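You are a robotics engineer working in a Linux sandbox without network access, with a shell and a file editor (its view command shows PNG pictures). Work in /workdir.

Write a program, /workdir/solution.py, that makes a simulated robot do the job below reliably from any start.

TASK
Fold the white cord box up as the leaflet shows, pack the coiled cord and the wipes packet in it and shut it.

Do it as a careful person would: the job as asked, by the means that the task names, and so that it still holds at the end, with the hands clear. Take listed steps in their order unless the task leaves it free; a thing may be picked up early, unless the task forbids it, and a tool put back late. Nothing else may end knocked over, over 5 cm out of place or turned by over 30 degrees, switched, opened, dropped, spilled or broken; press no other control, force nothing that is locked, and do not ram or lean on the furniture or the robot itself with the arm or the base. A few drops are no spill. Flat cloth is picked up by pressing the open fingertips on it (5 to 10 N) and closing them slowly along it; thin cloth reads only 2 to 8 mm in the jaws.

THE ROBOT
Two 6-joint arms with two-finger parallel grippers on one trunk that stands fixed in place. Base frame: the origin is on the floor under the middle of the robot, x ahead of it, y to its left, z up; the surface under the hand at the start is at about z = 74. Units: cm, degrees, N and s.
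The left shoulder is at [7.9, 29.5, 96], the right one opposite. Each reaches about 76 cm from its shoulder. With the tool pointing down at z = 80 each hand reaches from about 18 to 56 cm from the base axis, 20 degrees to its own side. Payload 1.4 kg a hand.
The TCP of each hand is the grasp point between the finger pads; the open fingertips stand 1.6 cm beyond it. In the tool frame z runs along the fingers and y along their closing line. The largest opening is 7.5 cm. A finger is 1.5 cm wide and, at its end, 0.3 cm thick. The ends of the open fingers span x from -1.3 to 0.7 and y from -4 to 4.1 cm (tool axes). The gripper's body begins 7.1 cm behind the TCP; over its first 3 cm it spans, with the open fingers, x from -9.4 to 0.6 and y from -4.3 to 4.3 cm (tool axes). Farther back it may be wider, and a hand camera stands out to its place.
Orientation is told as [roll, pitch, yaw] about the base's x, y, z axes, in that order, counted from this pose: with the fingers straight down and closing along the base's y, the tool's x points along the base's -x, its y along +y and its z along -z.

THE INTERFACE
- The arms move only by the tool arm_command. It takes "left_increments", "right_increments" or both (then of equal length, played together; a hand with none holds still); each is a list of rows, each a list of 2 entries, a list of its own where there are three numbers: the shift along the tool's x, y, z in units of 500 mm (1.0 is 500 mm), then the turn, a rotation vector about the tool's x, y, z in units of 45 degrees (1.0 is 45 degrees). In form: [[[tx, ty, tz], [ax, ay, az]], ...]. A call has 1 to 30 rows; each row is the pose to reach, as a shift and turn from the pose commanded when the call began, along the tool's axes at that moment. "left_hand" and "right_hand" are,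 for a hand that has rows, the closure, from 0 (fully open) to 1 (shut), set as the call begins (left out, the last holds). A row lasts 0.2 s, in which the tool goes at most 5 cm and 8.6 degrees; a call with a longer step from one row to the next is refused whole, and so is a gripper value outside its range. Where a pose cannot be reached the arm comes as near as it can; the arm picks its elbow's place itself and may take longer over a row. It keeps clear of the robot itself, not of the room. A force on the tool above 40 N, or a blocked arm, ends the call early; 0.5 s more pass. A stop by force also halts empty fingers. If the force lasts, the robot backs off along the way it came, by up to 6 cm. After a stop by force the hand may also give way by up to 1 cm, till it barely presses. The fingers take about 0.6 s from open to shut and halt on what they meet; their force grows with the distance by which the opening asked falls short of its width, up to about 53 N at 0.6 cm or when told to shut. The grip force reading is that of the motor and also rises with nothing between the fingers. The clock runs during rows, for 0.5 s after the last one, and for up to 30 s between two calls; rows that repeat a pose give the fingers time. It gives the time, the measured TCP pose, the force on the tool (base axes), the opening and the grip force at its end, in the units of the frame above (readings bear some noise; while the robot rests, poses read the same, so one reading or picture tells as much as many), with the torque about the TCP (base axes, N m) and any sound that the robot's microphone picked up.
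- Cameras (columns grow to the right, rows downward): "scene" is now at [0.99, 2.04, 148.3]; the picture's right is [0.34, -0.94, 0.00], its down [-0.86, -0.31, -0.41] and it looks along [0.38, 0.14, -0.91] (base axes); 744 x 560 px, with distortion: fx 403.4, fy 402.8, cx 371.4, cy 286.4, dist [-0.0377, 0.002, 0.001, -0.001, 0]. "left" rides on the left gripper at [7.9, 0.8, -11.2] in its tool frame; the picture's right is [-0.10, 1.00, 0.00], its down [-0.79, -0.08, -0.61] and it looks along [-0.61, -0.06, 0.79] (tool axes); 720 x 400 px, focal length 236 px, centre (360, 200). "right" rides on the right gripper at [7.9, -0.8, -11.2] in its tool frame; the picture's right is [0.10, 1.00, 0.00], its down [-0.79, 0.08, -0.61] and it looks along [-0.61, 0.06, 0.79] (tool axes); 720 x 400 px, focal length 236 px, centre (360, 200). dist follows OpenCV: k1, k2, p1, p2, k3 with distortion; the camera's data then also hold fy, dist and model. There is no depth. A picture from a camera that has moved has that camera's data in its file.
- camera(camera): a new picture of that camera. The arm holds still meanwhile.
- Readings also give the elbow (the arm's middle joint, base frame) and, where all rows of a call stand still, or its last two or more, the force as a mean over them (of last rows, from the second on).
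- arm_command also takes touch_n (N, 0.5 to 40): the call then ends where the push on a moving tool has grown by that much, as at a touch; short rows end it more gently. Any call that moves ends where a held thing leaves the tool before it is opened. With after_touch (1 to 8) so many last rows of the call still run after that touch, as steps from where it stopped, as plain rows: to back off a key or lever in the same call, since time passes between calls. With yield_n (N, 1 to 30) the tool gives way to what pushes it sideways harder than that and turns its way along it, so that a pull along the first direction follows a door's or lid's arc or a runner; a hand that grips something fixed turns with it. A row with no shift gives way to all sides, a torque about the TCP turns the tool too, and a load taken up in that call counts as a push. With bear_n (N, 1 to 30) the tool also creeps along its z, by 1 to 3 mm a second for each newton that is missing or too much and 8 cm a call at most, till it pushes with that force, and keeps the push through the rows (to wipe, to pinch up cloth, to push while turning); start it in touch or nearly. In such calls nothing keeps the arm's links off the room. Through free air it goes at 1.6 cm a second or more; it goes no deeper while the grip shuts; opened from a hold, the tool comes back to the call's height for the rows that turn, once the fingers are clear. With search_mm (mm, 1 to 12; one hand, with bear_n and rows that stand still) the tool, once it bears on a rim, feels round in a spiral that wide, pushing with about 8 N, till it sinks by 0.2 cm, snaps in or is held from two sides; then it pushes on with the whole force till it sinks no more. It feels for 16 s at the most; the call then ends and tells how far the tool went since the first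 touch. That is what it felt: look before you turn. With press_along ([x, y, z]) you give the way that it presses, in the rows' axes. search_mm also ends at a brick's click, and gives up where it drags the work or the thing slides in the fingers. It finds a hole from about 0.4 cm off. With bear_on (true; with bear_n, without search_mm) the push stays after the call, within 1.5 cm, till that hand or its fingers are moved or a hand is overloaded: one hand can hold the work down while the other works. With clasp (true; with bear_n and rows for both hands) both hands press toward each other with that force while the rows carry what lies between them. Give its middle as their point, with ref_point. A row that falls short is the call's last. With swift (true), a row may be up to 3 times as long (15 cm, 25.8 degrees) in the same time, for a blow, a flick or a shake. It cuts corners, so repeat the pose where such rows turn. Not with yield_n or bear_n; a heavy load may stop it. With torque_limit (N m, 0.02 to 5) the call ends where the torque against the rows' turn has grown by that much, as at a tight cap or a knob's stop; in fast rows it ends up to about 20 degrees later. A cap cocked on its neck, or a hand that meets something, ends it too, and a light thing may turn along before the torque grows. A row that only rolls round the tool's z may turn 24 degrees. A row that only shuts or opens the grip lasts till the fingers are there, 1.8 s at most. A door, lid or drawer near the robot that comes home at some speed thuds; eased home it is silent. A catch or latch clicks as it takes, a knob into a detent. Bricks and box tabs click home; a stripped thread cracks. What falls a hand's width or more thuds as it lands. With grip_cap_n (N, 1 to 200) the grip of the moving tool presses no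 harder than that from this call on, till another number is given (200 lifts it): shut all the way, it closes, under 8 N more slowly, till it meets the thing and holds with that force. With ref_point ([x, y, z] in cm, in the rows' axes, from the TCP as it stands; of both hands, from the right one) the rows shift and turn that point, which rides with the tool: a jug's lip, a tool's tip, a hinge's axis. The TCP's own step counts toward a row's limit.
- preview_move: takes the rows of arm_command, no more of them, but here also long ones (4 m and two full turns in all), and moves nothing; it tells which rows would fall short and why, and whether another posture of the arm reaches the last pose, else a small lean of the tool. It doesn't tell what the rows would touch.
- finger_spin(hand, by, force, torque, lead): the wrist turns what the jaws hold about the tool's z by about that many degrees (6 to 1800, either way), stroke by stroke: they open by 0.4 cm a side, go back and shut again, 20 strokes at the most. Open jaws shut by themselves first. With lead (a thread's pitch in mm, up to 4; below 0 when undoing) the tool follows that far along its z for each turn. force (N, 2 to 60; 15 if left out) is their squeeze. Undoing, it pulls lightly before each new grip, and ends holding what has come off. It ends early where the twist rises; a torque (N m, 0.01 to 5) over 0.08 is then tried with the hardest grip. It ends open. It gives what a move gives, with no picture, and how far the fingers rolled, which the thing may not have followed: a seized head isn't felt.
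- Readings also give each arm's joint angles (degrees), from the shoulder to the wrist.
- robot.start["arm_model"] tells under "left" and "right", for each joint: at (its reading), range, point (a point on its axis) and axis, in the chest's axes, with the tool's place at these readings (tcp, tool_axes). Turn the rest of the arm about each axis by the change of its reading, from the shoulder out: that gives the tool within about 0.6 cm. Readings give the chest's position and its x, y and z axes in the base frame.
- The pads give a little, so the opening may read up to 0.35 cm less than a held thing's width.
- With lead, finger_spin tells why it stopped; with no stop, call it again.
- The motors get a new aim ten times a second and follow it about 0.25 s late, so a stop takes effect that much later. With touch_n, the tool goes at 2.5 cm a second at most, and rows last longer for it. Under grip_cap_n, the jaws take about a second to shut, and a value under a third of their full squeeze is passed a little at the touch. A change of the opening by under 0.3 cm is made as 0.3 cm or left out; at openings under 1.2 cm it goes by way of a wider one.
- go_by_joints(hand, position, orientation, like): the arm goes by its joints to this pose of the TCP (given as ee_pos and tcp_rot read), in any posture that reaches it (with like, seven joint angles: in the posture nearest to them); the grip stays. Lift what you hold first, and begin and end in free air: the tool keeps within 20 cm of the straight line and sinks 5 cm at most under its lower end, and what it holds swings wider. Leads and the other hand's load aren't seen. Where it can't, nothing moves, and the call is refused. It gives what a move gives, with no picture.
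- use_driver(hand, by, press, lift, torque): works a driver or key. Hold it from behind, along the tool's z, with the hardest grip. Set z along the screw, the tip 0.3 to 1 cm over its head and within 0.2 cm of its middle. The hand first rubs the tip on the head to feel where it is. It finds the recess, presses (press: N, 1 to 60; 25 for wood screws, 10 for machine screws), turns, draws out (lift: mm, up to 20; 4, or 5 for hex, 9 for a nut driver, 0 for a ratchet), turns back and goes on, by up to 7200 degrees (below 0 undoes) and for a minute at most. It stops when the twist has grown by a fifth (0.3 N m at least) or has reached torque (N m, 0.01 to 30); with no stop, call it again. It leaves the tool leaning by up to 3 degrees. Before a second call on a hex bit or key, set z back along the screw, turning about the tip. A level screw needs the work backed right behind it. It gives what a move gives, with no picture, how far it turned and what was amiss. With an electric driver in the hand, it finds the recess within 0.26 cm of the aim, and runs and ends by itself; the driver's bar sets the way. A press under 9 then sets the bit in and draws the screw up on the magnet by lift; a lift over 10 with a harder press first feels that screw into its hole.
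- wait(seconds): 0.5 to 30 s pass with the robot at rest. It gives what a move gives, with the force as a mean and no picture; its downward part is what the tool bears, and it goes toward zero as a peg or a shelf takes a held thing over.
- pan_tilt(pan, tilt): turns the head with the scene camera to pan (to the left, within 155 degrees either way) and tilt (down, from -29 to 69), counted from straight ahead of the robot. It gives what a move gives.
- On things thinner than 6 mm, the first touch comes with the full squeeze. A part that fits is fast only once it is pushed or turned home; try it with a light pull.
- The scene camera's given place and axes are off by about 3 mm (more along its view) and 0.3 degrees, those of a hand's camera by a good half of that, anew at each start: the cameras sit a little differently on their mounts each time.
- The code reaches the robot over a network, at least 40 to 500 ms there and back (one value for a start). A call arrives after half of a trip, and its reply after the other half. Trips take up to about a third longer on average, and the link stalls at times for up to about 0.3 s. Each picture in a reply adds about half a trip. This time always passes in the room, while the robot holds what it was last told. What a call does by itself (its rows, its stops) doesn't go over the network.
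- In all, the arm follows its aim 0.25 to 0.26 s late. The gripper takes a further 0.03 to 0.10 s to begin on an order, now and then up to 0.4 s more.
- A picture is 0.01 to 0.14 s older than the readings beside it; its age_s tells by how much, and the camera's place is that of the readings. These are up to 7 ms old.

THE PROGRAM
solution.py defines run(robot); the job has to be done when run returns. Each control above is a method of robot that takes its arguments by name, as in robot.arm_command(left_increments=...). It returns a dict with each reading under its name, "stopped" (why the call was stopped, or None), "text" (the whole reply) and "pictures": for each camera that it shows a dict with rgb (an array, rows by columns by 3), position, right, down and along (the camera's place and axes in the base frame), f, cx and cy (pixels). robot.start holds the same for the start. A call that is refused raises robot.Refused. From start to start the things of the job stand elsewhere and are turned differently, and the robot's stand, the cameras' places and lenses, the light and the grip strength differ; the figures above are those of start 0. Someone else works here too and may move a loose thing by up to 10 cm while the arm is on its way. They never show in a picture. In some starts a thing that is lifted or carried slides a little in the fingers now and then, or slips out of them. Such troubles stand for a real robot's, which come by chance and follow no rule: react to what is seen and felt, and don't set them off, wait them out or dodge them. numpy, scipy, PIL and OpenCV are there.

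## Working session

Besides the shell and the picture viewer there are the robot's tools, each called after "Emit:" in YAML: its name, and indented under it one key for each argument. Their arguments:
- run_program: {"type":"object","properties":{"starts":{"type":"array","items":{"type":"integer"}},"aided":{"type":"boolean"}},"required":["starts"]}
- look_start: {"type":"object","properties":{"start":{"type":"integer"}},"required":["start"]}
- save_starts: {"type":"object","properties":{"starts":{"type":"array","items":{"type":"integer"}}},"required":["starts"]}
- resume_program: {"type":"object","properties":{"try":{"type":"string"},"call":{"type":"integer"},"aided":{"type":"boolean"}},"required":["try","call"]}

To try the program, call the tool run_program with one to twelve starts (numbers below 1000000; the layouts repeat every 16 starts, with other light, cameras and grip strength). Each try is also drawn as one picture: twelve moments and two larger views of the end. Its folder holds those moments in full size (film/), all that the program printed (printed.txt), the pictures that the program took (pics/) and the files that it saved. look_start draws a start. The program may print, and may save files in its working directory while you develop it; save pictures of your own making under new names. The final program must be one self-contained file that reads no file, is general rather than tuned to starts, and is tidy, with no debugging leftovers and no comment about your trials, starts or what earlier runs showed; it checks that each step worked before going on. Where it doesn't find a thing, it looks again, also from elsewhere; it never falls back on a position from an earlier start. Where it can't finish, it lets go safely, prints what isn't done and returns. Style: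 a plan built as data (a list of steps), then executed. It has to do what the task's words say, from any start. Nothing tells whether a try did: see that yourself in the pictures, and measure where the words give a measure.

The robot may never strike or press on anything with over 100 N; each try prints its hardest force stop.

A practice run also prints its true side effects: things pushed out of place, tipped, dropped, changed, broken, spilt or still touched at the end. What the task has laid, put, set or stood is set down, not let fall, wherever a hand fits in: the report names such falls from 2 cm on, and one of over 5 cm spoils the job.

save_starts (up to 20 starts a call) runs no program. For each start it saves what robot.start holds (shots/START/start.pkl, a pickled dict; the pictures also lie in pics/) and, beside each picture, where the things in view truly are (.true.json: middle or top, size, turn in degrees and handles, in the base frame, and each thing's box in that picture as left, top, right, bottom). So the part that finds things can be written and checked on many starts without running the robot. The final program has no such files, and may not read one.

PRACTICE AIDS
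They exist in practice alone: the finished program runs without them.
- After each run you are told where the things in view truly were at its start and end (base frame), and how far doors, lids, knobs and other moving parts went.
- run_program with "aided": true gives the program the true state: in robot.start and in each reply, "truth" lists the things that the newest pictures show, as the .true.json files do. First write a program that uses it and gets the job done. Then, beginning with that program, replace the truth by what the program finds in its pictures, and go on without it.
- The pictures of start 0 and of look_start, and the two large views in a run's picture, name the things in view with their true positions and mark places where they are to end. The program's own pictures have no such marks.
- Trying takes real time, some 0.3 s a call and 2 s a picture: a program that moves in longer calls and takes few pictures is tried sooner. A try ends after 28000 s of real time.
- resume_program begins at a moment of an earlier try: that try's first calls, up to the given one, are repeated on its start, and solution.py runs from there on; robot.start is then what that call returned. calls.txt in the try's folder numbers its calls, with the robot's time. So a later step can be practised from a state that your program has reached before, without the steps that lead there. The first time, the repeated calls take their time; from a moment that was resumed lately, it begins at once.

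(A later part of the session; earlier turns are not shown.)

```bash
cd /workdir && cat src/f_job.py
```

```text
# ---------------------------------------------------------------- the job
# Moves are written for the left hand, in the box frame; for the right hand they are mirrored.

OTHER = {"left": "right", "right": "left"}
MIRROR = np.diag([1.0, -1.0, 1.0])
FAR_CORNER = (-0.6, -0.17, 0)               # of the shut fingertips, in tool axes


def lean(roll=0, pitch=0, yaw=0):
    """Fingers down, then yawed, pitched (below 0: pointing ahead) and rolled (below 0: pointing inward)."""
    return turn((1, 0, 0), roll) @ turn((0, 1, 0), pitch) @ turn((0, 0, 1), yaw) @ DOWN


def polar(radius, degrees):
    return radius * np.array([np.cos(np.radians(degrees)), np.sin(np.radians(degrees))])


def steps(first, last, spacing):
    return np.linspace(first, last, int(np.ceil(abs(last - first) / spacing)) + 1)


def finger_corners(depth, opening=0.0):
    """Corners of the last depth cm of the fingers, from the middle of their tips, in tool axes."""
    return np.array([(x, s * (opening / 2 + 0.17 + 0.185 * h), -h)
                     for h in (0, depth) for x in (0.65, -0.6 - h) for s in (1, -1)])


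class Job:
    def __init__(self, rig):
        self.rig = rig
        self.box = None
        self.quarters = 0
        self.angles = {}

    # ------------------------------------------------------------ moving

    @property
    def frame(self):
        """The box frame, turned by quarters so that its first axis points away from the robot."""
        return self.box @ flat_pose(0, 0, -90 * self.quarters)

    def spot(self, side, tip, rotation, push=(0, 0, 0), offset=(0, 0, 0)):
        flip = np.eye(3) if side == "left" else MIRROR
        return Spot(self.frame @ finger_pose(flip @ tip, flip @ rotation @ flip, flip @ offset), self.frame[:3, :3] @ flip @ push)

    def go(self, side, *way, **options):
        """way: (tip, rotation[, push[, offset]]) for each spot."""
        self.rig.move({side: [self.spot(side, *spot) for spot in way]}, **options)

    def go_both(self, *way, **options):
        self.rig.move({side: [self.spot(side, *spot) for spot in way] for side in HANDS}, **options)

    def tip(self, side, offset=(0, 0, 0)):
        """Where the fingertips are, in the hand's own (mirrored) box frame."""
        flip = np.eye(3) if side == "left" else MIRROR
        return flip @ apply(inverse(self.frame) @ self.rig.arms[side].true_pose(), flip @ offset + (0, 0, TIP))

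    def ease(self, side):
        self.rig.move({side: [Spot(self.rig.target[side])]})

    def rise(self, side, height):
        """Stop pushing and go straight up till the fingertips are this high over the table."""
        self.ease(side)
        target = self.rig.target[side]
        up = max(0.0, TABLE_Z + height - apply(target, (0, 0, TIP))[2])
        self.follow(side, [self.within_reach(side, pose((0, 0, up)) @ target)], step=1.5)

    def within_reach(self, side, tool):
        """The pose, leant about the fingertips toward the shoulder as far as it takes to reach it."""
        tip = apply(tool, (0, 0, TIP))
        axis = np.cross(tip - self.rig.arms[side].points[0], (0, 0, 1))
        for angle in range(0, 40, 2):
            leant = hinge_pose(tip, axis, angle) @ tool
            if self.reachable(side, leant):
                return leant
        raise Failure("the %s arm cannot reach %s" % (side, np.round(tip)))

    def reach_down(self, side, tool, opening, height=6):
        """Come down on a pose from above, with the fingers open."""
        self.rise(side, 8)
        self.follow(side, [self.within_reach(side, pose((0, 0, height)) @ tool), tool], grips={side: opening})
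        self.rig.settle(side, within=0.2)

    def hold(self, side, u, v, rotation, force=20, height=7):
        """Press the card to the table with the shut fingertips."""
        self.rise(side, height)
        self.go(side, ((u, v, height), rotation), ((u, v, 2), rotation), grips={side: 0})
        self.go(side, ((u, v, 0.2), rotation), step=0.5)
        self.go(side, ((u, v, 0.3), rotation, (0, 0, -force)))

    # ------------------------------------------------------------ folding

    def carry_blank(self, goal):
        """Clasp the flat blank by its two side edges and set it down at the goal."""
        u, v, upright, push = 4.0, 13.27, lean(-5), (0, -8, 0)
        self.go_both(((u, v + 1, 7), upright), ((u, v + 1, 1.5), upright), grips={side: 0 for side in HANDS})
        self.rig.settle(*HANDS, within=0.2)
        self.go_both(((u, v + 0.7, 0), upright, (0, 0, -2)), ((u, v, 0), upright, (0, -8, -2)), ((u, v, 1.2), upright, push), step=0.4)
        ways = {side: [] for side in HANDS}
        for self.box in between(self.box, goal, 0.8, 2):
            for side in HANDS:
                ways[side].append(self.spot(side, (u, v, 1.2), upright, push))
        self.rig.move(ways)
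        self.go_both(((u, v, 0.3), upright, push), ((u, v + 0.3, 0.3), upright), ((u, v + 1, 0.6), upright), step=0.4)
        self.go_both(((u, v + 1, 7), upright))
        self.locate()

    def pry_side(self, side):
        """Lift the side's cut edge by friction, and turn a fingertip in under it."""
        u, v, push = 4.0, 13.1, (0, -8, 0)
        slant = turn((0, 0, 1), -20)
        self.rise(side, 7)
        self.go(side, ((u, v + 1.5, 7), slant @ DOWN, (0, 0, 0), FAR_CORNER),
                ((u, v + 1, 2), slant @ DOWN, (0, 0, 0), FAR_CORNER), grips={side: 0})
        self.rig.settle(side, within=0.2)
        self.go(side, ((u, v + 0.6, 0), slant @ DOWN, (0, 0, -2), FAR_CORNER),
                ((u, v, 0), slant @ DOWN, (0, -8, -2), FAR_CORNER),
                ((u, v, 2), slant @ DOWN, push, FAR_CORNER), step=0.4)
        note(self, side)
        self.go(side, ((u, v, 2), slant @ lean(0, -30), push, FAR_CORNER),
                ((u, v, 2), slant @ lean(-36, -30), push, FAR_CORNER),
                ((u, v, 2), lean(-36, -30), push, FAR_CORNER),
                ((u, v, 2), lean(-50, -30), push, FAR_CORNER), swing=3)
        note(self, side)
        self.go(side, ((u - 2, v - 0.5, 1.8), lean(-56, -25), (0, -6, 0), FAR_CORNER),
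                ((u - 5, v - 1.5, 1.3), lean(-60, -10), (0, -4, 0), FAR_CORNER),
                ((0, v - 2.3, 1.0), lean(-60), (0, -3, 0)),
                ((1, v - 2.3, 1.0), lean(-60)), step=0.4, swing=3)
        note(self, side)

    def fold_side(self, side):
        other = OTHER[side]
        if other + " side" in self.angles:
            self.hold(other, 4.0, 7.5, lean(), 14)
        else:
            self.hold(other, 4.5, 12.8, lean(-10), 14)
        self.pry_side(side)
        self.hold(other, 0, 2, lean(-20))
        self.locate()
        note(self, side)

        def at(angle, force):
            v, w = polar(3.3, angle) + polar(0.45, angle - 90)
            return (0, 8.42 + v, max(0.15 + w, 0.3)), lean(-55 + angle / 15), (0, *polar(force, angle + 90))
        self.go(side, *[at(angle, 5) for angle in steps(15, 145, 10)], step=0.6)
        note(self, side)
        self.rig.robot.wait(seconds=15)
        self.go(side, *[at(angle, 0) for angle in steps(135, 55, 10)], step=0.8)
        self.angles[side + " side"] = 80
        self.rise(side, 7)

    def reachable(self, side, tool):
        arm = self.rig.arms[side]
        return arm.joints_for(tool, arm.aim)[1] < 0.1

    def follow(self, side, tools, **options):
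        self.rig.move({side: [Spot(tool) for tool in tools]}, **options)

    def ear_grip(self, name, angle, side_angle=86, hand_angle=0, flipped=False):
        """The tool pose that pinches an ear from above. Flipped, the fingers' sloping edges face its hinge."""
        wall, end, _ = name.split()
        ahead, outward = 1 if end == "back" else -1, SIGN[wall]
        hand_angle = max(angle, hand_angle)
        axes, panel = (self.box @ panel_poses({wall + " side": side_angle, name: a})[name] for a in (hand_angle, angle))
        radial, up = ahead * axes[:3, 0], outward * axes[:3, 1]
        tilt = 5 if flipped else np.interp(hand_angle, (100, 160), (0, 15))
        rotation = np.c_[-radial, np.cross(up, radial), -up] @ turn((0, 1, 0), tilt) @ turn((0, 0, 1), 180 * flipped)
        return finger_pose(apply(panel, (ahead * 10.1, outward * (10.7 if flipped else 10.1), CARD / 2)), rotation)

    def fold_ear(self, side, name, flipped=False):
        """Pinch an ear and turn it far round, for it springs half way back."""
        def at(angle, hand_angle=0):
            return self.ear_grip(name, angle, 86, hand_angle, flipped)
        above = pose((0, 0, 6))
        self.rise(side, 8)
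        first = next(angle for angle in range(0, 60, 3)
                     if all(self.reachable(side, tool) for tool in (above @ at(0, angle), at(0, angle), at(angle))))
        self.follow(side, [above @ at(60), above @ at(0, first), at(0, first)], grips={side: 5})
        self.rig.settle(side, within=0.2)
        self.follow(side, [at(first)], grips={side: 0}, step=0.4, rest=3, grip_cap_n=200)
        note(self, side, 'pinched %d' % first)
        self.follow(side, [at(angle) for angle in steps(first, 120, 8)])
        last = next(angle for angle in range(165, 120, -3) if self.reachable(side, at(angle)))
        self.follow(side, [at(angle) for angle in steps(120, last, 8)])
        self.rig.robot.wait(seconds=10)
        note(self, side, 'last %d' % last)
        self.follow(side, [at(angle) for angle in steps(last, 84 if 'front' in name else 93, 8)])
        self.rig.grip({side: 2.5})
        self.rise(side, 8)
        self.angles[name] = 92
        note(self, side)

    def fold_back_ear(self, side):
        self.hold(OTHER[side], 16, 6.5, lean(-25), 16)
        self.locate()
        self.fold_ear(side, side + " back ear")

    def fold_front_ears(self):
        self.hold("left", 0, 15, lean(-20), 16)
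        self.locate()
        self.fold_ear("right", "left front ear")
        self.fold_ear("right", "right front ear", flipped=True)

    def take_by_side(self, side, wall, u, flipped=False):
        """Pinch a standing side wall from above; gives the tool's pose in the box frame."""
        panel = panel_poses({wall + " side": 86})[wall + " side"]
        along, up = panel[:3, 0], SIGN[wall] * panel[:3, 1]
        rotation = np.c_[-along, np.cross(up, along), -up] @ turn((0, 0, 1), 180 * flipped) @ turn((0, 1, 0), -15)
        grip = finger_pose(apply(panel, (u, SIGN[wall] * 10.4, CARD / 2)), rotation)
        self.reach_down(side, self.box @ grip, 3.5)
        self.rig.grip({side: 0}, grip_cap_n=200)
        note(self, side, "took")
        return grip

    def slide_box(self, goal):
        self.rise("left", 12)
        self.go("left", ((0, 24, 14), lean()))
        self.locate()
        grip = self.take_by_side("right", "right", 0)
        self.follow("right", [pose((0, 0, 0.4)) @ box @ grip for box in [self.box] + between(self.box, goal, 1.5, 4)], step=1.5)
        note(self, "right")
        self.follow("right", [goal @ grip], step=0.8)
        self.rig.grip({"right": 3})
        self.rise("right", 8)
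        self.quarters = round(np.degrees(np.arctan2(goal[1, 0], goal[0, 0])) / 90)
        self.locate()

    def roll_front_wall(self):
        side = "right"
        self.rise(side, 8)
        self.go(side, ((2, 19, 8), lean(-30)), ((2, 19, 2.5), lean(-52)), grips={side: 0})
        self.rise("left", 8)
        self.locate()
        grip = self.take_by_side("left", "right", 2.0, flipped=True)
        tilts = [self.box @ hinge_pose(np.array([0, 8.42, 0]), (1, 0, 0), -angle) @ grip for angle in steps(0, 16, 4)]
        self.follow("left", tilts)
        note(self, side, 'lifted')
        self.go(side, ((2, 17, 1.0), lean(-52)), ((2, 14, 1.0), lean(-52)), step=1.0)
        note(self, side, 'under')
        self.follow("left", tilts[:0:-1])
        self.rig.grip({"left": 3})
        self.hold("left", -1.5, 1.5, lean(-25), height=8)
        self.locate()
        note(self, side, 'held')

    def roll2(self):
        side = "right"

        def rising(angle):
            y, w = polar(7.6, angle) + polar(0.4, angle - 90)
            return (0, 6.27 + y, 0.15 + w), lean(np.interp(angle, (15, 60, 85), (-50, -32, -5))), (0, *polar(2, angle + 90))
        self.go(side, *[rising(angle) for angle in steps(15, 85, 8)], step=0.8)
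        note(self, side, 'up')

        def rolling(angle, opening, push=(0, 0)):
            """The leading fingertip on the inner wall, at this angle from the front wall's line."""
            y, w = polar(0.68, 90 + min(angle * 0.8, 85)) + polar(np.interp(angle, (0, 60), (2.7, 3.4)), 90 + angle) + polar(0.2, angle)
            return (0, 6.4 + y, 4.88 + w), lean(np.interp(angle, (0, 90, 150), (-3, -10, 0))), \
                (0, *push), (0, -opening / 2 - 0.1, 0)
        self.go(side, rolling(0, 5), grips={side: 5}, step=0.8)
        note(self, side, 'open')
        for angle, push in ((20, (-6, -2)), (40, (-6, -5)), (55, (-1, -8)), (70, (1, -8)), (90, (1, -9))):
            self.go(side, rolling(angle, 5, push), step=0.5)
            note(self, side, '%d%s' % (angle, np.round(rolling(angle, 5)[0], 1)))
        for angle, opening in ((110, 4.7), (125, 4.2), (140, 3.5), (155, 2.6), (170, 1.7)):
            self.go(side, rolling(angle, opening, (0, -10)), grips={side: opening}, step=0.4)
            note(self, side, str(angle))
        self.go(side, ((0, 5.93, 1.4), lean(), (0, 0, -14)), grips={side: 0.9}, step=0.3, rest=4)
        note(self, side, 'shut')
        self.go(side, ((0, 5.93, 1.0), lean(), (0, 0, -22)), step=0.3, rest=4)
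        note(self, side, 'down')
        self.ease(side)
        self.rig.grip({side: 3})
        note(self, side, 'opened')
        self.rise(side, 12)
        note(self, side, 'free')

    def take_thing(self, side, tool, opening):
        self.reach_down(side, tool, opening)
        self.rig.grip({side: 0}, grip_cap_n=12)
        note(self, side, "took")
        self.rise(side, 8)

    def put_thing(self, side, tool, opening):
        self.follow(side, [self.within_reach(side, pose((0, 0, 7)) @ tool)])
        self.follow(side, [tool], step=1.0)
        self.rig.grip({side: opening})
        self.rise(side, 8)
```

```bash
cd /workdir && cat src/a_geom.py src/b_arm.py src/c_card.py src/e_rig.py
```

```text
"""Fold the cord box as its leaflet shows, pack the cord and the wipes, and shut it."""
import cv2
import numpy as np
from scipy.ndimage import map_coordinates
from scipy.optimize import least_squares
from scipy.spatial.transform import Rotation

HANDS = ("left", "right")
SIGN = {"left": 1, "right": -1}
TABLE_Z = 74.0
TIP = 1.65                                  # fingertips beyond the TCP, cm
DOWN = np.diag([-1.0, 1.0, -1.0])           # tool axes with the fingers straight down


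class Failure(Exception):
    """A step could not be done."""


# ---------------------------------------------------------------- poses (4 x 4, cm)

def turn(axis, degrees):
    """Rotation matrix about an axis."""
    x, y, z = np.asarray(axis, float) / np.linalg.norm(axis)
    k = np.array([[0, -z, y], [z, 0, -x], [-y, x, 0]])
    a = np.radians(degrees)
    return np.eye(3) + np.sin(a) * k + (1 - np.cos(a)) * k @ k


def from_rotvec(degrees):
    size = np.linalg.norm(degrees)
    return turn(degrees, size) if size > 1e-9 else np.eye(3)


def to_rotvec(matrix):
    return np.degrees(cv2.Rodrigues(np.ascontiguousarray(matrix))[0].ravel()) if np.trace(matrix) < 2.99 \
        else np.degrees([matrix[2, 1] - matrix[1, 2], matrix[0, 2] - matrix[2, 0], matrix[1, 0] - matrix[0, 1]]) / 2


def pose(position=(0, 0, 0), rotation=None):
    out = np.eye(4)
    out[:3, 3] = position
    if rotation is not None:
        out[:3, :3] = rotation
    return out


def small_pose(x):
    """Pose from a rotation vector (degrees) and a shift."""
    return pose(x[3:6], from_rotvec(x[:3]))


def flat_pose(x, y, yaw, z=0.0):
    return pose((x, y, z), turn((0, 0, 1), yaw))


def hinge_pose(point, axis, degrees):
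    rotation = turn(axis, degrees)
    return pose(point - rotation @ point, rotation)


def inverse(a):
    return pose(-a[:3, :3].T @ a[:3, 3], a[:3, :3].T)


def apply(a, points):
    return np.asarray(points, float) @ a[:3, :3].T + a[:3, 3]


def rpy(roll, pitch, yaw):
    return Rotation.from_euler("xyz", [roll, pitch, yaw], degrees=True).as_matrix() @ DOWN


def to_rpy(rotation):
    return Rotation.from_matrix(rotation @ DOWN).as_euler("xyz", degrees=True)


def between(a, b, step, swing):
    """Poses from a (left out) to b, at most step cm and swing degrees apart."""
    spin = to_rotvec(a[:3, :3].T @ b[:3, :3])
    shift = b[:3, 3] - a[:3, 3]
    n = max(1, int(np.ceil(max(np.linalg.norm(shift) / step, np.linalg.norm(spin) / swing) - 1e-6)))
    return [pose(a[:3, 3] + shift * i / n, a[:3, :3] @ from_rotvec(spin * i / n)) for i in range(1, n + 1)]


# ---------------------------------------------------------------- one arm

JOINTS = [0, 1, 3, 4, 5, 6]                 # the readings' joints that really move
FRICTION = np.array([0.40, 1.25, 0.85, 0.70, 0.62, 0.65])   # degrees a joint trails its command
STIFFNESS = np.array([80.0, 80.0, 80.0, 10.0, 10.0, 10.0])  # N m a radian
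TRAIL_BIAS = np.array([0.0, 0.0, -0.2, 0.0, 0.0, 0.0])
# Prior spread of: joint offsets (6), base turn and shift (6), tool turn and shift (6), backlash (6)
ERROR_SPREAD = np.array([2, 3, 3, 3, 3, 3, .7, 1.2, .7, 1.5, 1, 1, 1.5, .5, 2, .25, .25, .25, .25, .05, .05, .1, .1, .15])


class Arm:
    """Kinematics of one arm, and the learned difference between its readings and its true pose."""

    def __init__(self, side, start):
        model = start["arm_model"][side]
        chest = pose(start["chest position"], np.array(start["chest axes"], float).T)
        self.side = side
        self.zero = np.array(model["at"], float)[JOINTS]
        self.limits = np.array(model["range"], float)[JOINTS]
        self.points = apply(chest, np.array(model["point"])[JOINTS])
        self.axes = np.array(model["axis"], float)[JOINTS] @ chest[:3, :3].T
        self.axes /= np.linalg.norm(self.axes, axis=1)[:, None]
        self.home = chest @ pose(model["tcp"], Rotation.from_matrix(np.array(model["tool_axes"]).T).as_matrix())
        self.cross = np.array([[[0, -z, y], [z, 0, -x], [-y, x, 0]] for x, y, z in self.axes])
        self.cross2 = self.cross @ self.cross
        self.error = np.zeros(len(ERROR_SPREAD))
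        self.to_fingers = np.eye(4)         # from the tool as its camera implies it to the real fingers
        self.sightings = []
        self.play = np.zeros(6)             # the side, -1 to 1, from which each joint came
        self.lead = np.zeros(6)             # how far each joint's command is ahead of its aim
        self.push = np.zeros(3)             # the force that the fingertips are to exert
        self.q = None
        self.read(start)
        self.command = self.reading
        self.aim = self.q.copy()

    def read(self, reply):
        self.reading = pose(reply[self.side + "_ee_pos"], rpy(*reply[self.side + "_tcp_rot"]))
        q = self.solve(self.reading, np.array(reply[self.side + "_joint angles"], float)[JOINTS], margin=-9)[0]
        if self.q is not None:
            self.play = np.clip(self.play + (q - self.q) / 0.3, -1, 1)
        self.q = q
        self.width = reply[self.side + "_gripper_width"]
        self.force = np.array(reply[self.side + "_ft_force"], float)

    def chain(self, q):
        """The nominal tool pose, and each joint's point and axis."""
        angles = np.radians(q - self.zero)
        turns = np.eye(3) + np.sin(angles)[:, None, None] * self.cross + (1 - np.cos(angles))[:, None, None] * self.cross2
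        rotation, shift, points, axes = np.eye(3), np.zeros(3), [], []
        for point, axis, step in zip(self.points, self.axes, turns):
            points.append(rotation @ point + shift)
            axes.append(rotation @ axis)
            rotation = rotation @ step
            shift = points[-1] - rotation @ point
        return pose(shift, rotation) @ self.home, np.array(points), np.array(axes)

    def solve(self, target, seed, margin=2.5):
        """Joint angles for a nominal pose, and by how much (cm) they miss it."""
        q = np.array(seed, float)
        for _ in range(40):
            tool, points, axes = self.chain(q)
            gap = np.r_[target[:3, 3] - tool[:3, 3], 0.2 * to_rotvec(target[:3, :3] @ tool[:3, :3].T)]
            if np.linalg.norm(gap) < 2e-3:
                break
            jacobian = np.r_[np.radians(np.cross(axes, tool[:3, 3] - points).T), 0.2 * axes.T]
            step = np.linalg.solve(jacobian.T @ jacobian + 1e-4 * np.eye(6), jacobian.T @ gap)
            moved = np.clip(q + step * min(1, 25 / np.abs(step).max()), self.limits[:, 0] + margin, self.limits[:, 1] - margin)
            if np.abs(moved - q).max() < 1e-3:
                break
            q = moved
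        return q, np.linalg.norm(gap)

    def base_error(self, error):
        return pose(self.points[0]) @ small_pose(error[6:12]) @ pose(-self.points[0])

    def seen_pose(self, q, play, error):
        return self.base_error(error) @ self.chain(q + error[:6] - error[18:] * play)[0] @ small_pose(error[12:18])

    def true_pose(self):
        return self.seen_pose(self.q, self.play, self.error) @ self.to_fingers

    def joints_for(self, target, seed):
        """Joint readings at which the real fingers are at the target (backlash aside), and the miss."""
        nominal = inverse(self.base_error(self.error)) @ target @ inverse(small_pose(self.error[12:18]) @ self.to_fingers)
        offset = self.error[:6]
        self.limits += offset[:, None]
        q, miss = self.solve(nominal, seed + offset)
        self.limits -= offset[:, None]
        return q - offset, miss

    def learn(self):
        """Fit the error model to all sightings: (joints, play, seen tool pose, weight matrix)."""
        def misfit(x):
            error = x * ERROR_SPREAD
            rows = [x]
            for q, play, seen, weight in self.sightings:
                gap = inverse(seen) @ self.seen_pose(q, play, error)
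                rows.append(weight @ np.r_[to_rotvec(gap[:3, :3]), gap[:3, 3]])
            return np.concatenate(rows)
        fit = least_squares(misfit, self.error / ERROR_SPREAD, loss="soft_l1", f_scale=2.0, max_nfev=12)
        self.error = fit.x * ERROR_SPREAD

    def commands(self, path, pushes):
        """Nominal poses to command so that the real fingers follow the path and push, soft joints and all."""
        out = []
        for target, self.push in zip(path, pushes):
            q, miss = self.joints_for(target, self.aim)
            if miss > 0.25:
                raise Failure("the %s arm cannot reach %s" % (self.side, np.round(target[:3, 3], 1)))
            self.lead = np.clip(self.lead + (q - self.aim) * FRICTION / 0.15, -FRICTION, FRICTION)
            self.aim = q
            out.append(self.command_now())
        return out

    def command_now(self):
        tool, points, axes = self.chain(self.aim)
        torque = np.cross(axes, apply(tool, (0, 0, TIP)) - points) @ self.push / 100
        q = self.aim + self.lead + TRAIL_BIAS + self.error[18:] * np.clip(self.lead / FRICTION, -1, 1) \
            + np.degrees(torque / STIFFNESS)
        return self.chain(np.clip(q, self.limits[:, 0] + 0.7, self.limits[:, 1] - 0.7))[0]

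    def correct(self):
        """The next command that takes the joints from where they stick to their aim."""
        gap = self.aim + self.error[18:] * self.play - self.q
        for j in range(6):
            if abs(gap[j]) > 0.06:
                same_way = gap[j] * self.lead[j] > 0
                self.lead[j] = self.lead[j] + gap[j] if same_way else np.sign(gap[j]) * FRICTION[j] * 0.95
        self.lead = np.clip(self.lead, -2.5 * FRICTION, 2.5 * FRICTION)
        return self.command_now()


# ---------------------------------------------------------------- the card
# Box frame: origin on the table under the middle of the floor panel; u toward the lid, v to the left, w up.

CARD = 0.3


def mirrored(half):
    return half + [(u, -v) for u, v in reversed(half)]


def make_panels():
    """name: (parent, hinge point, hinge axis, outline while flat)"""
    panels = {
        "floor": (None, (0, 0), (1, 0), mirrored([(6.23, 8.42), (-6.27, 8.42)])),
        "front wall": ("floor", (-6.27, 0), (0, 1), mirrored([(-6.27, 8.55), (-11.0, 8.55)])),
        "wall top": ("front wall", (-11.0, 0), (0, 1), mirrored([(-11.0, 8.15), (-11.68, 8.15)])),
        "inner wall": ("wall top", (-11.68, 0), (0, 1), mirrored(
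            [(-11.68, 8.15), (-16.13, 7.9), (-16.13, 6.25), (-16.43, 6.1), (-16.43, 3.1), (-16.13, 2.95)])),
        "back wall": ("floor", (6.23, 0), (0, -1), mirrored([(10.92, 8.42), (6.23, 8.42)])),
        "lid": ("back wall", (10.92, 0), (0, -1), mirrored([(22.5, 7.95), (10.92, 7.95)])),
        "lid flap": ("lid", (22.5, 0), (0, -1), mirrored([(26.55, 6.33), (22.5, 7.53)])),
    }
    for side, s in SIGN.items():
        def outline(points):
            return [(u, s * v) for u, v in points][::s]
        panels[side + " side"] = ("floor", (0, s * 8.42), (s, 0), outline(
            [(5.9, 8.42), (5.9, 13.12), (-5.92, 13.12), (-5.92, 8.42)]))
        panels[side + " front ear"] = (side + " side", (-5.92, 0), (0, 1), outline(
            [(-5.92, 8.7), (-5.92, 12.96), (-9.75, 12.96), (-11.85, 11.92), (-11.85, 8.7)]))
        panels[side + " back ear"] = (side + " side", (5.9, 0), (0, -1), outline(
            [(11.54, 8.7), (11.54, 11.93), (9.45, 12.96), (5.9, 12.96), (5.9, 8.7)]))
        panels[side + " lid wing"] = ("lid", (0, s * 7.95), (s, 0), outline(
            [(22.0, 7.95), (20.52, 11.9), (16.15, 11.9), (14.3, 11.05), (12.55, 9.75), (11.85, 8.7), (11.65, 7.95)]))
    return panels


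PANELS = make_panels()


def panel_poses(angles):
    """Where each panel is in the box frame at these fold angles (degrees; left out: flat)."""
    poses = {}
    for name, (parent, point, axis, _) in PANELS.items():
        poses[name] = np.eye(4) if parent is None else \
            poses[parent] @ hinge_pose(np.array([*point, CARD / 2]), (*axis, 0), angles.get(name, 0.0))
    return poses


def rim_samples(spacing=0.45):
    """Points along the blank's cut edge: panel name -> (points, outward normals)."""
    outlines = {name: np.array(panel[3], np.float32) for name, panel in PANELS.items()}
    samples = {}
    for name, outline in outlines.items():
        points, normals = [], []
        for a, b in zip(outline, np.roll(outline, -1, axis=0)):
            length = float(np.linalg.norm(b - a))
            along = (b - a) / length
            normal = np.array([along[1], -along[0]])
            for s in np.arange(0.3, length - 0.25, spacing):
                beyond = tuple(float(x) for x in a + along * s + 0.1 * normal)
                if all(cv2.pointPolygonTest(other, beyond, False) < 0 for other in outlines.values()):
                    points.append([*(a + along * s), CARD * 2 / 3])
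                    normals.append([*normal, 0])
        if points:
            samples[name] = np.array(points, float), np.array(normals, float)
    return samples


RIM = rim_samples()


# ---------------------------------------------------------------- both arms and the cameras

def finger_pose(tip, rotation, offset=(0, 0, 0)):
    """Tool pose that puts the fingertips' middle (plus an offset in tool axes) at a point."""
    return pose(np.asarray(tip, float) - rotation @ (np.array([0, 0, TIP]) + offset), rotation)


class Spot:
    """A pose of the real fingers, and the force that they exert there."""

    def __init__(self, tool, push=(0, 0, 0)):
        self.pose = tool
        self.push = np.asarray(push, float)


class Rig:
    """Moves the real fingers to poses in the room, and takes pictures."""

    def __init__(self, robot):
        self.robot = robot
        self.arms = {side: Arm(side, robot.start) for side in HANDS}
        self.target = {side: arm.true_pose() for side, arm in self.arms.items()}
        self.reply = robot.start

    def take(self, reply):
        self.reply = reply
        for arm in self.arms.values():
            arm.read(reply)

    def send(self, commands, grips=None, **options):
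        """Play lists of nominal poses, one list a hand."""
        count = max(len(rows) for rows in commands.values())
        rows = {side: poses + poses[-1:] * (count - len(poses)) for side, poses in commands.items()}
        last = {side: self.arms[side].command for side in rows}
        fine = {side: [] for side in rows}
        for i in range(count):
            parts = {side: between(last[side], rows[side][i], 4.8, 8.2) for side in rows}
            for side, part in parts.items():
                fine[side] += part + part[-1:] * (max(map(len, parts.values())) - len(part))
                last[side] = rows[side][i]
        for first in range(0, len(next(iter(fine.values()))), 30):
            call = dict(options)
            for side, poses in fine.items():
                steps = [inverse(self.arms[side].command) @ row for row in poses[first:first + 30]]
                call[side + "_increments"] = [[(step[:3, 3] / 50).tolist(), (to_rotvec(step[:3, :3]) / 45).tolist()]
                                              for step in steps]
                if grips and side in grips:
                    call[side + "_hand"] = float(np.clip(1 - grips[side] / 7.5, 0, 1))
                self.arms[side].command = poses[first:first + 30][-1]
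            self.take(self.robot.arm_command(**call))
            if self.reply["stopped"] or "out of reach" in self.reply["text"]:
                note = self.reply["stopped"] or [line for line in self.reply["text"].split("\n") if "out of reach" in line][0]
                for side in fine:
                    arm = self.arms[side]
                    arm.command, arm.aim, arm.lead, arm.push = arm.reading, arm.q.copy(), np.zeros(6), np.zeros(3)
                    self.target[side] = arm.true_pose()
                raise Failure("a move was cut short: " + str(note))

    def move(self, ways, grips=None, step=2.5, swing=6.0, rest=0, **options):
        """Take each hand through its list of spots. grips: opening in cm, set as the move begins."""
        commands = {}
        for side, way in ways.items():
            arm, last = self.arms[side], self.target[side]
            path, pushes = [], [arm.push]
            for spot in way:
                part = between(last, spot.pose, step, swing)
                part += part[-1:] * (int(np.linalg.norm(spot.push - pushes[-1]) / 3) + 1 - len(part))
                path += part
                pushes += list(np.linspace(pushes[-1], spot.push, len(part) + 1)[1:])
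                last = spot.pose
            commands[side] = arm.commands(path, pushes[1:])
            commands[side] += commands[side][-1:] * rest
            self.target[side] = last
        self.send(commands, grips, **options)

    def grip(self, grips, **options):
        """Open or shut the fingers, and wait till they have come to rest."""
        for _ in range(6):
            before = {side: self.arms[side].width for side in grips}
            self.send({side: [self.arms[side].command] * 3 for side in grips}, grips, **options)
            widths = {side: self.arms[side].width for side in grips}
            if all(abs(widths[side] - grips[side]) < 0.35 or abs(widths[side] - before[side]) < 0.05 for side in grips):
                break

    def settle(self, *sides, within=0.08):
        """In free air, nudge the joints till the fingertips are at their target."""
        for _ in range(5):
            off = [side for side in sides if np.linalg.norm(self.tip_error(side)) > within]
            if not off:
                break
            self.send({side: [self.arms[side].correct()] * 2 for side in off})

    def tip_error(self, side):
        return apply(self.arms[side].true_pose(), (0, 0, TIP)) - apply(self.target[side], (0, 0, TIP))

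    def view(self, camera):
        return View(self.robot.camera(camera=camera)["pictures"][camera])

    def sight(self, side, points, coarse=True):
        """Take a hand picture of known edge points in the room and keep it as a sighting of that hand."""
        arm = self.arms[side]
        self.take(self.robot.wait(seconds=0.5))
        view = self.view(side)
        mount = inverse(arm.reading) @ view.pose
        guess = arm.seen_pose(arm.q, arm.play, arm.error)
        x, information, agreeing = fit_edges(
            view, lambda x: view.project(points, guess @ small_pose(x) @ mount),
            np.array([4, 4, 4, 1, 1, 1.0]), (30, 20, 10, 5, 3, 2) if coarse else (10, 5, 3, 2))
        if agreeing < 40:
            return None
        covariance = 4 * np.linalg.inv(information) + np.diag([0.12, 0.12, 0.12, 0.05, 0.05, 0.05]) ** 2
        arm.sightings.append((arm.q, arm.play, guess @ small_pose(x), np.linalg.cholesky(np.linalg.inv(covariance)).T))
        arm.learn()
        return x
```

```bash
cd /workdir && cat src/d_see.py src/x_common.py
```

```text
# ---------------------------------------------------------------- pictures

class View:
    """A picture, its camera, and which pixels look like card or like the mat."""

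    def __init__(self, picture):
        axes = np.array([picture["right"], picture["down"], picture["along"]], float).T
        self.pose = pose(picture["position"], Rotation.from_matrix(axes).as_matrix())
        self.focal = np.array([picture["f"], picture.get("fy", picture["f"])], float)
        self.centre = np.array([picture["cx"], picture["cy"]], float)
        self.dist = np.array(picture.get("dist", np.zeros(5)), float)
        self.rgb = np.asarray(picture["rgb"])
        image = self.rgb.astype(np.float32)
        self.grey = (image[..., 1] + image[..., 2]) / 2
        smooth = cv2.GaussianBlur(image, (0, 0), 0.8)
        self.colour = smooth / np.percentile(smooth.reshape(-1, 3), 96, axis=0)
        red, green, blue = self.colour.transpose(2, 0, 1)
        self.mat = ((red > 1.2 * blue) & (red > 0.2) & (green < 0.75)).astype(np.float32)
        self.card = (self.colour.min(axis=2) > 0.6).astype(np.float32)

    def distort(self, x, y):
        k1, k2, p1, p2, k3 = self.dist
        r = np.minimum(x * x + y * y, 4.0)
        gain = 1 + r * (k1 + r * (k2 + r * k3))
        return x * gain + 2 * p1 * x * y + p2 * (r + 2 * x * x), y * gain + p1 * (r + 2 * y * y) + 2 * p2 * x * y

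    def project(self, points, camera=None):
        local = apply(inverse(self.pose if camera is None else camera), points)
        depth = np.maximum(local[..., 2], 0.5)
        return np.stack(self.distort(local[..., 0] / depth, local[..., 1] / depth), -1) * self.focal + self.centre

    def on_plane(self, pixels, z):
        """The points at height z that these pixels show."""
        seen = (np.asarray(pixels, float) - self.centre) / self.focal
        ideal = seen.copy()
        for _ in range(6):
            ideal += seen - np.stack(self.distort(ideal[..., 0], ideal[..., 1]), -1)
        rays = np.concatenate([ideal, np.ones(ideal.shape[:-1] + (1,))], -1) @ self.pose[:3, :3].T
        return self.pose[:3, 3] + rays * ((z - self.pose[2, 3]) / rays[..., 2])[..., None]

    def sample(self, image, pixels):
        return map_coordinates(image, [pixels[..., 1], pixels[..., 0]], order=1, mode="nearest")

    def inside(self, pixels, border=1):
        height, width = self.grey.shape
        return ((pixels > border) & (pixels < (width - 1 - border, height - 1 - border))).all(axis=-1)

    def find_edges(self, pixels, normals, reach):
        """Along each normal, the nearby step from card to mat: (offset in pixels, found)."""
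        steps = np.arange(-reach - 4, reach + 4.01, 0.5)
        line = pixels[:, None] + normals[:, None] * steps[None, :, None]
        grey = self.sample(self.grey, line)
        drop = (grey[:, 6:-10] - grey[:, 10:-6]) * (self.sample(self.card, line)[:, 2:-14] > 0.5) \
            * (self.sample(self.mat, line)[:, 14:-2] > 0.5) * self.inside(line)[:, 8:-8]
        best = drop.argmax(axis=1)
        rows = np.arange(len(best))
        window = best[:, None] + np.arange(2, 15)
        slope = np.maximum(-np.diff(grey[rows[:, None], window], axis=1), 0) ** 2 + 1e-9
        offset = (slope * (steps[window[:, :-1]] + 0.25)).sum(axis=1) / slope.sum(axis=1)
        return offset, drop[rows, best] > 15


def rim_points(angles, names=None):
    """Points on the card's cut edge in the box frame, with a second point along the edge and a third outside it."""
    poses = panel_poses(angles)
    parts = [[apply(poses[name], points + 0.05 * shift) for shift in (0, np.cross(normals, (0, 0, 1)), normals)]
             for name, (points, normals) in RIM.items() if names is None or name in names]
    return np.concatenate(parts, axis=1)


def fit_edges(view, draw, spread, reaches):
    """Fit parameters x (prior: 0 +- spread) so that the pixels draw(x) lie on the card's edge.

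    Gives x, its information matrix and the number of edge points that agree."""
    x = np.zeros(len(spread))
    for reach in reaches:
        pixels, along, outside = draw(x)
        along = along - pixels
        normals = np.c_[along[:, 1], -along[:, 0]] / (np.linalg.norm(along, axis=1)[:, None] + 1e-9)
        normals *= np.sign(((outside - pixels) * normals).sum(axis=1))[:, None]
        offset, found = view.find_edges(pixels, normals, reach)
        edge, normals = (pixels + normals * offset[:, None])[found], normals[found]
        noise = max(0.5, reach / 4)

        def misfit(x):
            return np.r_[((draw(x)[0][found] - edge) * normals).sum(axis=1) / noise, x / spread]
        fit = least_squares(misfit, x, loss="cauchy", x_scale=spread, max_nfev=15)
        x = fit.x
    return x, fit.jac.T @ fit.jac, int((np.abs(fit.fun[:found.sum()]) < 2).sum())


import pickle, time
np.set_printoptions(precision=2, suppress=True, linewidth=200)
SHORT={'left side':'Ls','right side':'Rs','left front ear':'Lf','right front ear':'Rf','left back ear':'Lb','right back ear':'Rb','front wall':'F','wall top':'T','inner wall':'I','back wall':'B','lid':'D','left lid wing':'Lw','right lid wing':'Rw','lid flap':'P'}
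def truth_box(truth):
    T={t['name'][15:]:t for t in truth if t['name'].startswith('white cord box')}
    a=[];b=[]
    for n,p in (('left side',(0,8.42)),('right side',(0,-8.42)),('front wall',(-6.27,0)),('back wall',(6.23,0))):
        if n in T: a.append(p);b.append(T[n]['pivot'][:2])
    a.append((0,0));b.append(T['']['centre'][:2])
    a=np.array(a);b=np.array(b);A=a-a.mean(0);B=b-b.mean(0)
    yaw=np.degrees(np.arctan2((A[:,0]*B[:,1]-A[:,1]*B[:,0]).sum(),(A*B).sum()))
    c=b.mean(0)-turn((0,0,1),yaw)[:2,:2]@a.mean(0)
    return c[0],c[1],yaw
def tell(rig,label=''):
    tr=rig.reply.get('truth')
    s=label
    if tr:
        T={t['name'][15:]:t for t in tr if t['name'].startswith('white cord box')}
        s+=' | '+' '.join('%s%.1f'%(SHORT[n],T[n]['now']) for n in SHORT if n in T and abs(T[n]['now'])>0.25)
        if '' in T: s+=' | %.1f %.1f %.1f y%.1f t%s'%(*T['']['centre'],truth_box(tr)[2],T['']['tilt'])
    snd=[l for l in rig.reply['text'].split('\n') if 'sound' in l or 'heard' in l]
    print(s,*snd)
def hand(rig,side,box):
    a=rig.arms[side]
    return '%s tip %s err %s F %s w %.2f'%(side[0],apply(inverse(box)@a.true_pose(),(0,0,TIP)),box[:3,:3].T@rig.tip_error(side),a.force.round(0),a.width)
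def calibrate(rig,robot):
    rig.move({s:[Spot(pose((30,35*SIGN[s],100),DOWN))] for s in HANDS},{s:7.5 for s in HANDS},step=4)
    rig.take(robot.pan_tilt(pan=3,tilt=60))
    rig.view('scene');rig.take(robot.wait(seconds=0.5))
    x,y,yaw=truth_box(rig.reply['truth']); box=flat_pose(x,y,yaw,TABLE_Z)
    pts=apply(box,rim_points({}))
    for side in HANDS:
        s=SIGN[side]
        for i,(tip,o) in enumerate((((2,6,9),(0,0,0)),((6,10,4),(-35,0,0)),((-3,9,4),(-25,-10,-40)),((2,2,4),(-20,0,30)),((-4,3,4),(-10,-15,0)),((9,6,4),(-10,-20,-20)))):
            rig.move({side:[Spot(box@finger_pose((tip[0],s*tip[1],tip[2]),rpy(s*o[0],o[1],s*o[2])))]},step=4)
            print(side,rig.sight(side,pts,coarse=i<1))
        print(rig.arms[side].error)
        rig.move({side:[Spot(box@finger_pose((0,s*16,12),DOWN))]},{side:0},step=4)
    rig.view('scene')
    return box
def save_state(rig,box):
    pickle.dump((rig.arms,rig.target,box),open('state.pkl','wb'))
class Counted:
    def __init__(s,robot,n=0): s.r=robot;s.n=n;s.start=robot.start;s.Refused=robot.Refused
    def __getattr__(s,k):
        f=getattr(s.r,k)
        def g(**kw):
            s.n+=1
            return f(**kw)
        return g
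def checkpoint(rig,name,extra):
    rig.take(rig.robot.wait(seconds=0.5))
    st=dict(arms={s:a.__dict__ for s,a in rig.arms.items()},target=rig.target,extra=extra,n=rig.robot.n)
    pickle.dump(st,open('ck_%s.pkl'%name,'wb'))
def restore(robot):
    import base64,zlib
    st=pickle.loads(zlib.decompress(base64.b64decode(STATE)))
    rig=Rig.__new__(Rig);rig.robot=Counted(robot,st['n']);rig.arms={};rig.target=st['target'];rig.reply=robot.start
    for s,d in st['arms'].items():
        rig.arms[s]=Arm.__new__(Arm);rig.arms[s].push=np.zeros(3);rig.arms[s].__dict__.update(d)
    return rig,st['extra']
```

```bash
cd /workdir && ls v start0/pics runs | head -100; cat runs/039_start4/printed.txt | tail -30; cat runs/040_start4/printed.txt | tail -40; ls runs/039_start4 runs/039_start4/film
```

```text
runs:
002_start4
003_start14
004_start30
005_start4
006_start4
007_start4
007_start7
008_start4
009_start4
010_start4
011_start4
012_start4
013_start4
014_start4
015_start4
016_start4
017_start4
018_start4
019_start4
020_start4
021_start4
022_start4
023_start4
024_start4
025_start4
026_start4
027_start4
028_start4
029_start4
030_start4
031_start4
032_start4
033_start4
034_start4
035_start4
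036_start4
037_start4
038_start4
039_start4
040_start4

start0/pics:
000_left.json
000_left.png
000_right.json
000_right.png
000_scene.json
000_scene.png

v:
a.png
b.png
m0.png
m1.png
m2.png
m3.png
up r [0.6 6.4 7.8] F[-4. -6.  1.] w0.0 | Ls82.0 Rs83.3 Lf92.9 Rf90.0 Lb92.0 Rb92.5 F86.3 T5.7 I4.8 Lw1.0 | 31.7 0.0 74.1 y86.7 t0
open r [0.3 9.3 7.9] F[ 7.  3. -2.] w5.0 | Ls81.9 Rs83.0 Lf98.1 Rf91.1 Lb92.0 Rb92.5 F85.5 T4.9 I4.2 Lw1.0 | 31.7 0.0 74.1 y86.7 t0
flat[0.  4.9 8. ] r [0.4 6.6 7.8] F[-5. -8.  3.] w4.9 | Ls81.6 Rs82.4 Lf110.2 Rf113.3 Lb92.0 Rb92.5 F92.8 T17.9 I12.5 Lw1.0 | 31.7 0.0 74.1 y86.7 t0
flat[0.  3.4 7.2] r [0.3 5.4 6.6] F[ 1. -3.  6.] w5.0 | Ls81.6 Rs82.3 Lf111.2 Rf114.1 Lb92.0 Rb92.5 F92.8 T41.8 I12.8 Lw1.0 | 31.7 0.0 74.1 y86.7 t0
flat[0.  2.5 5.6] r [0.3 4.9 5.2] F[1. 0. 8.] w5.0 | Ls82.6 Rs82.5 Lf109.0 Rf109.1 Lb92.0 Rb92.5 F92.4 T63.1 I13.9 Lw1.0 | 31.7 0.0 74.1 y86.7 t0
110 r [0.3 4.9 4.8] F[-3. -6. 11.] w5.0 | Ls83.9 Rs83.8 Lf109.4 Rf109.5 Lb92.0 Rb92.5 F92.0 T64.3 I19.5 Lw1.0 | 31.7 0.0 74.1 y86.7 t0
125 r [0.3 4.7 4.1] F[-3. -4. 12.] w4.3 | Ls90.3 Rs90.0 Lf110.0 Rf108.6 Lb92.0 Rb92.5 F91.3 T78.9 I19.6 Lw1.0 | 31.7 0.0 74.1 y86.7 t0
140 r [0.3 4.6 3.9] F[-3. -4. 14.] w3.6 | Ls91.7 Rs91.1 Lf107.0 Rf103.8 Lb92.0 Rb92.5 F89.1 T83.7 I21.0 Lw1.0 | 31.7 0.0 74.1 y86.9 t0
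155 r [0.3 4.7 3.8] F[-3. -4. 16.] w3.0 | Ls91.8 Rs89.7 Lf105.7 Rf99.8 Lb92.0 Rb92.5 F90.7 T75.6 I35.4 Lw1.0 | 31.7 0.0 74.1 y86.9 t0
shut r [0.3 5.8 3.6] F[ 2.  0. 17.] w0.8 | Ls88.2 Rs88.2 Lf89.9 Rf89.9 Lb92.0 Rb92.5 F90.1 T67.9 I112.0 Lw1.0 | 31.7 0.1 74.1 y86.9 t0
free r [ 0.5  6.  11.9] F[-1. -1. -3.] w3.0 | Ls82.4 Rs83.3 Lf88.1 Rf88.1 Lb92.0 Rb92.5 F52.1 T42.4 I58.9 Lw1.0 | 31.7 0.1 74.1 y86.9 t0
[fw] | Ls82.4 Rs83.3 Lf88.1 Rf88.1 Lb92.0 Rb92.5 F52.1 T42.4 I58.9 Lw1.0 | 31.7 0.1 74.1 y86.9 t0
pinched 18 r [-7.2 10.   1.9] F[-5. -3.  2.] w0.2 | Ls86.0 Lf18.2 Lb92.0 Rb92.5 F0.6 Lw1.1 Rw0.9 | 32.8 -0.8 74.2 y89.3 t0
last 165 r [-7.2  1.4  3.5] F[-0. -2. 10.] w0.2 | Ls89.4 Lf163.7 Lb92.0 Rb92.5 F0.6 B12.2 Lw1.1 Rw0.9 | 32.8 -0.6 75.5 y89.2 t12
 r [-4.   6.1  8. ] F[-0. -1. -3.] w2.5 | Ls82.4 Lf85.3 Lb92.0 Rb92.5 F0.6 Lw1.1 Rw0.9 | 32.8 -0.8 74.2 y89.3 t0
pinched 0 r [ 8.6 10.1  2.4] F[1. 2. 4.] w0.2 | Rs86.5 Lb92.0 Rb92.5 F0.6 Lw1.1 Rw0.9 | 32.8 -0.8 74.1 y89.0 t0
last 165 r [6.8 2.3 2.7] F[-5. -8.  3.] w0.2 | Rs85.6 Lf85.3 Rf152.7 Lb92.0 Rb92.5 F0.5 B0.9 Lw1.0 Rw0.8 | 32.6 -0.7 74.3 y88.7 t1
 r [4.7 6.4 8. ] F[-1. -1. -4.] w2.5 | Rs83.3 Lf85.4 Rf83.4 Lb92.0 Rb92.5 F0.5 Lw1.0 Rw0.8 | 32.6 -0.7 74.2 y88.7 t0
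[fe] | Rs83.3 Lf85.4 Rf83.4 Lb92.0 Rb92.5 F0.5 Lw1.0 Rw0.8 | 32.6 -0.7 74.2 y88.7 t0
took l [8.6 1.8 2. ] F[ 1. -0.  5.] w0.2 | Ls82.2 Rs86.1 Lf85.4 Rf83.4 Lb92.0 Rb92.5 F0.5 Rw0.8 | 32.4 -0.7 74.1 y88.4 t0
lifted r [ 2.9 19.2  2.3] F[-3.  2.  3.] w0.0 | Ls82.1 Rs87.1 Lf85.4 Rf83.4 Lb92.0 Rb92.5 F0.5 Rw0.8 | 31.1 -0.2 76.5 y88.2 t13
under r [ 1.7 14.3  1. ] F[ 3. -3. -4.] w0.0 | Ls82.1 Rs87.8 Lf85.4 Rf83.4 Lb92.0 Rb92.5 F1.4 Rw0.8 | 31.5 -0.2 76.5 y88.8 t13
held r [ 2.7 14.9  1. ] F[ 4. -2. -5.] w0.0 | Ls82.0 Rs83.3 Lf85.4 Rf83.4 Lb92.0 Rb92.5 F9.7 T5.0 I4.2 Lw1.0 | 32.1 0.1 74.1 y88.0 t0
[under] | Ls82.0 Rs83.3 Lf85.4 Rf83.4 Lb92.0 Rb92.5 F9.7 T5.0 I4.2 Lw1.0 | 32.1 0.1 74.1 y88.0 t0
up r [0.5 6.3 7.8] F[-5. -5.  1.] w0.0 | Ls81.7 Rs82.1 Lf88.9 Rf89.0 Lb92.0 Rb92.5 F86.7 T6.0 I5.0 Lw1.0 | 32.1 0.1 74.1 y88.0 t0
open r [0.3 9.5 8.1] F[ 6.  5. -1.] w5.0 | Ls81.4 Rs81.8 Lf98.1 Rf91.8 Lb92.0 Rb92.5 F85.1 T4.6 I3.9 Lw1.0 | 32.1 0.1 74.1 y88.0 t0
20[0.  5.4 8.4] r [0.3 7.3 7.9] F[-5. -9.  1.] w4.9 | Ls81.2 Rs81.5 Lf108.7 Rf108.9 Lb92.0 Rb92.5 F92.8 T11.5 I9.0 Lw1.0 | 32.1 0.1 74.1 y88.0 t0
40[0.  4.2 8. ] r [0.3 6.2 7.3] F[-5. -8.  2.] w4.9 | Ls79.5 Rs80.9 Lf121.8 Rf127.6 Lb92.0 Rb92.2 F94.5 T24.3 I12.2 Lw1.0 | 32.1 0.1 74.1 y88.0 t0
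55[0.  3.3 7.4] r [0.2 5.9 6.7] F[-2. -3.  7.] w5.0 | Ls78.6 Rs80.4 Lf121.0 Rf128.4 Lb92.0 Rb91.7 F94.7 T35.0 I12.3 Lw1.0 | 32.1 0.1 74.1 y88.0 t0
70[0.  2.7 6.6] r [-0.   6.   5.6] F[ 1. -0.  9.] w5.0 | Ls78.6 Rs80.4 Lf109.9 Rf114.8 Lb92.0 Rb91.6 F93.5 T54.2 I11.3 Lw1.0 | 32.1 0.1 74.1 y88.0 t0
90[0.  2.4 5.3] r [-0.1  5.8  5. ] F[ 1. -2. 14.] w5.0 | Ls81.4 Rs81.4 Lf113.2 Rf113.1 Lb92.0 Rb91.6 F93.2 T62.3 I13.2 Lw1.0 | 32.1 0.1 74.1 y88.0 t0
110 r [-0.   5.6  4.8] F[-3. -8. 18.] w4.6 | Ls83.2 Rs83.2 Lf114.2 Rf114.1 Lb92.0 Rb91.6 F92.7 T66.5 I14.2 Lw1.0 | 32.1 0.1 74.1 y87.8 t0
125 r [0.  5.4 4.6] F[-2. -8. 20.] w4.2 | Ls85.6 Rs85.6 Lf115.0 Rf114.8 Lb92.0 Rb91.6 F91.7 T72.5 I14.5 Lw1.0 | 32.1 0.1 74.1 y87.8 t0
140 r [0.  5.1 4.2] F[-3. -6. 21.] w3.5 | Ls91.2 Rs91.0 Lf116.3 Rf115.1 Lb92.0 Rb91.6 F91.6 T83.2 I12.8 Lw1.0 | 32.1 0.2 74.1 y87.8 t0
155 r [0.  4.8 4.2] F[-3. -7. 23.] w2.8 | Ls91.7 Rs91.7 Lf115.3 Rf113.7 Lb92.0 Rb91.6 F90.7 T85.1 I12.9 Lw1.0 | 32.1 0.2 74.1 y87.8 t0
170 r [-0.1  5.4  4.2] F[ 2. -1. 27.] w2.0 | Ls91.7 Rs91.5 Lf115.9 Rf112.3 Lb92.0 Rb91.6 F91.4 T86.3 I10.1 Lw1.0 | 32.1 0.2 74.1 y88.0 t0
shut r [-0.2  5.8  4. ] F[ 1. -1. 32.] w0.9 | Ls89.8 Rs91.0 Lf107.8 Rf107.1 Lb92.0 Rb91.6 F91.2 T88.2 I2.4 Lw1.0 | 32.1 0.2 74.1 y88.0 t0
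FAIL a move was cut short: stopped in row 5 (right hand): the force on the tool passed its limit at 40 N (the readings are from after the stop); the commanded pose is now the measured one
 | Ls88.9 Rs91.0 Lf102.9 Rf101.6 Lb92.0 Rb91.6 F91.0 T86.9 I2.4 Lw1.0 | 32.1 0.2 74.1 y88.0 t0
runs/039_start4:
calls.txt
ck_fw.pkl
film
film.png
printed.txt
solution.py

runs/039_start4/film:
00_303s.png
01_319s.png
02_336s.png
03_354s.png
04_375s.png
05_398s.png
06_424s.png
07_449s.png
08_473s.png
09_498s.png
10_525s.png
11_536s.png
```

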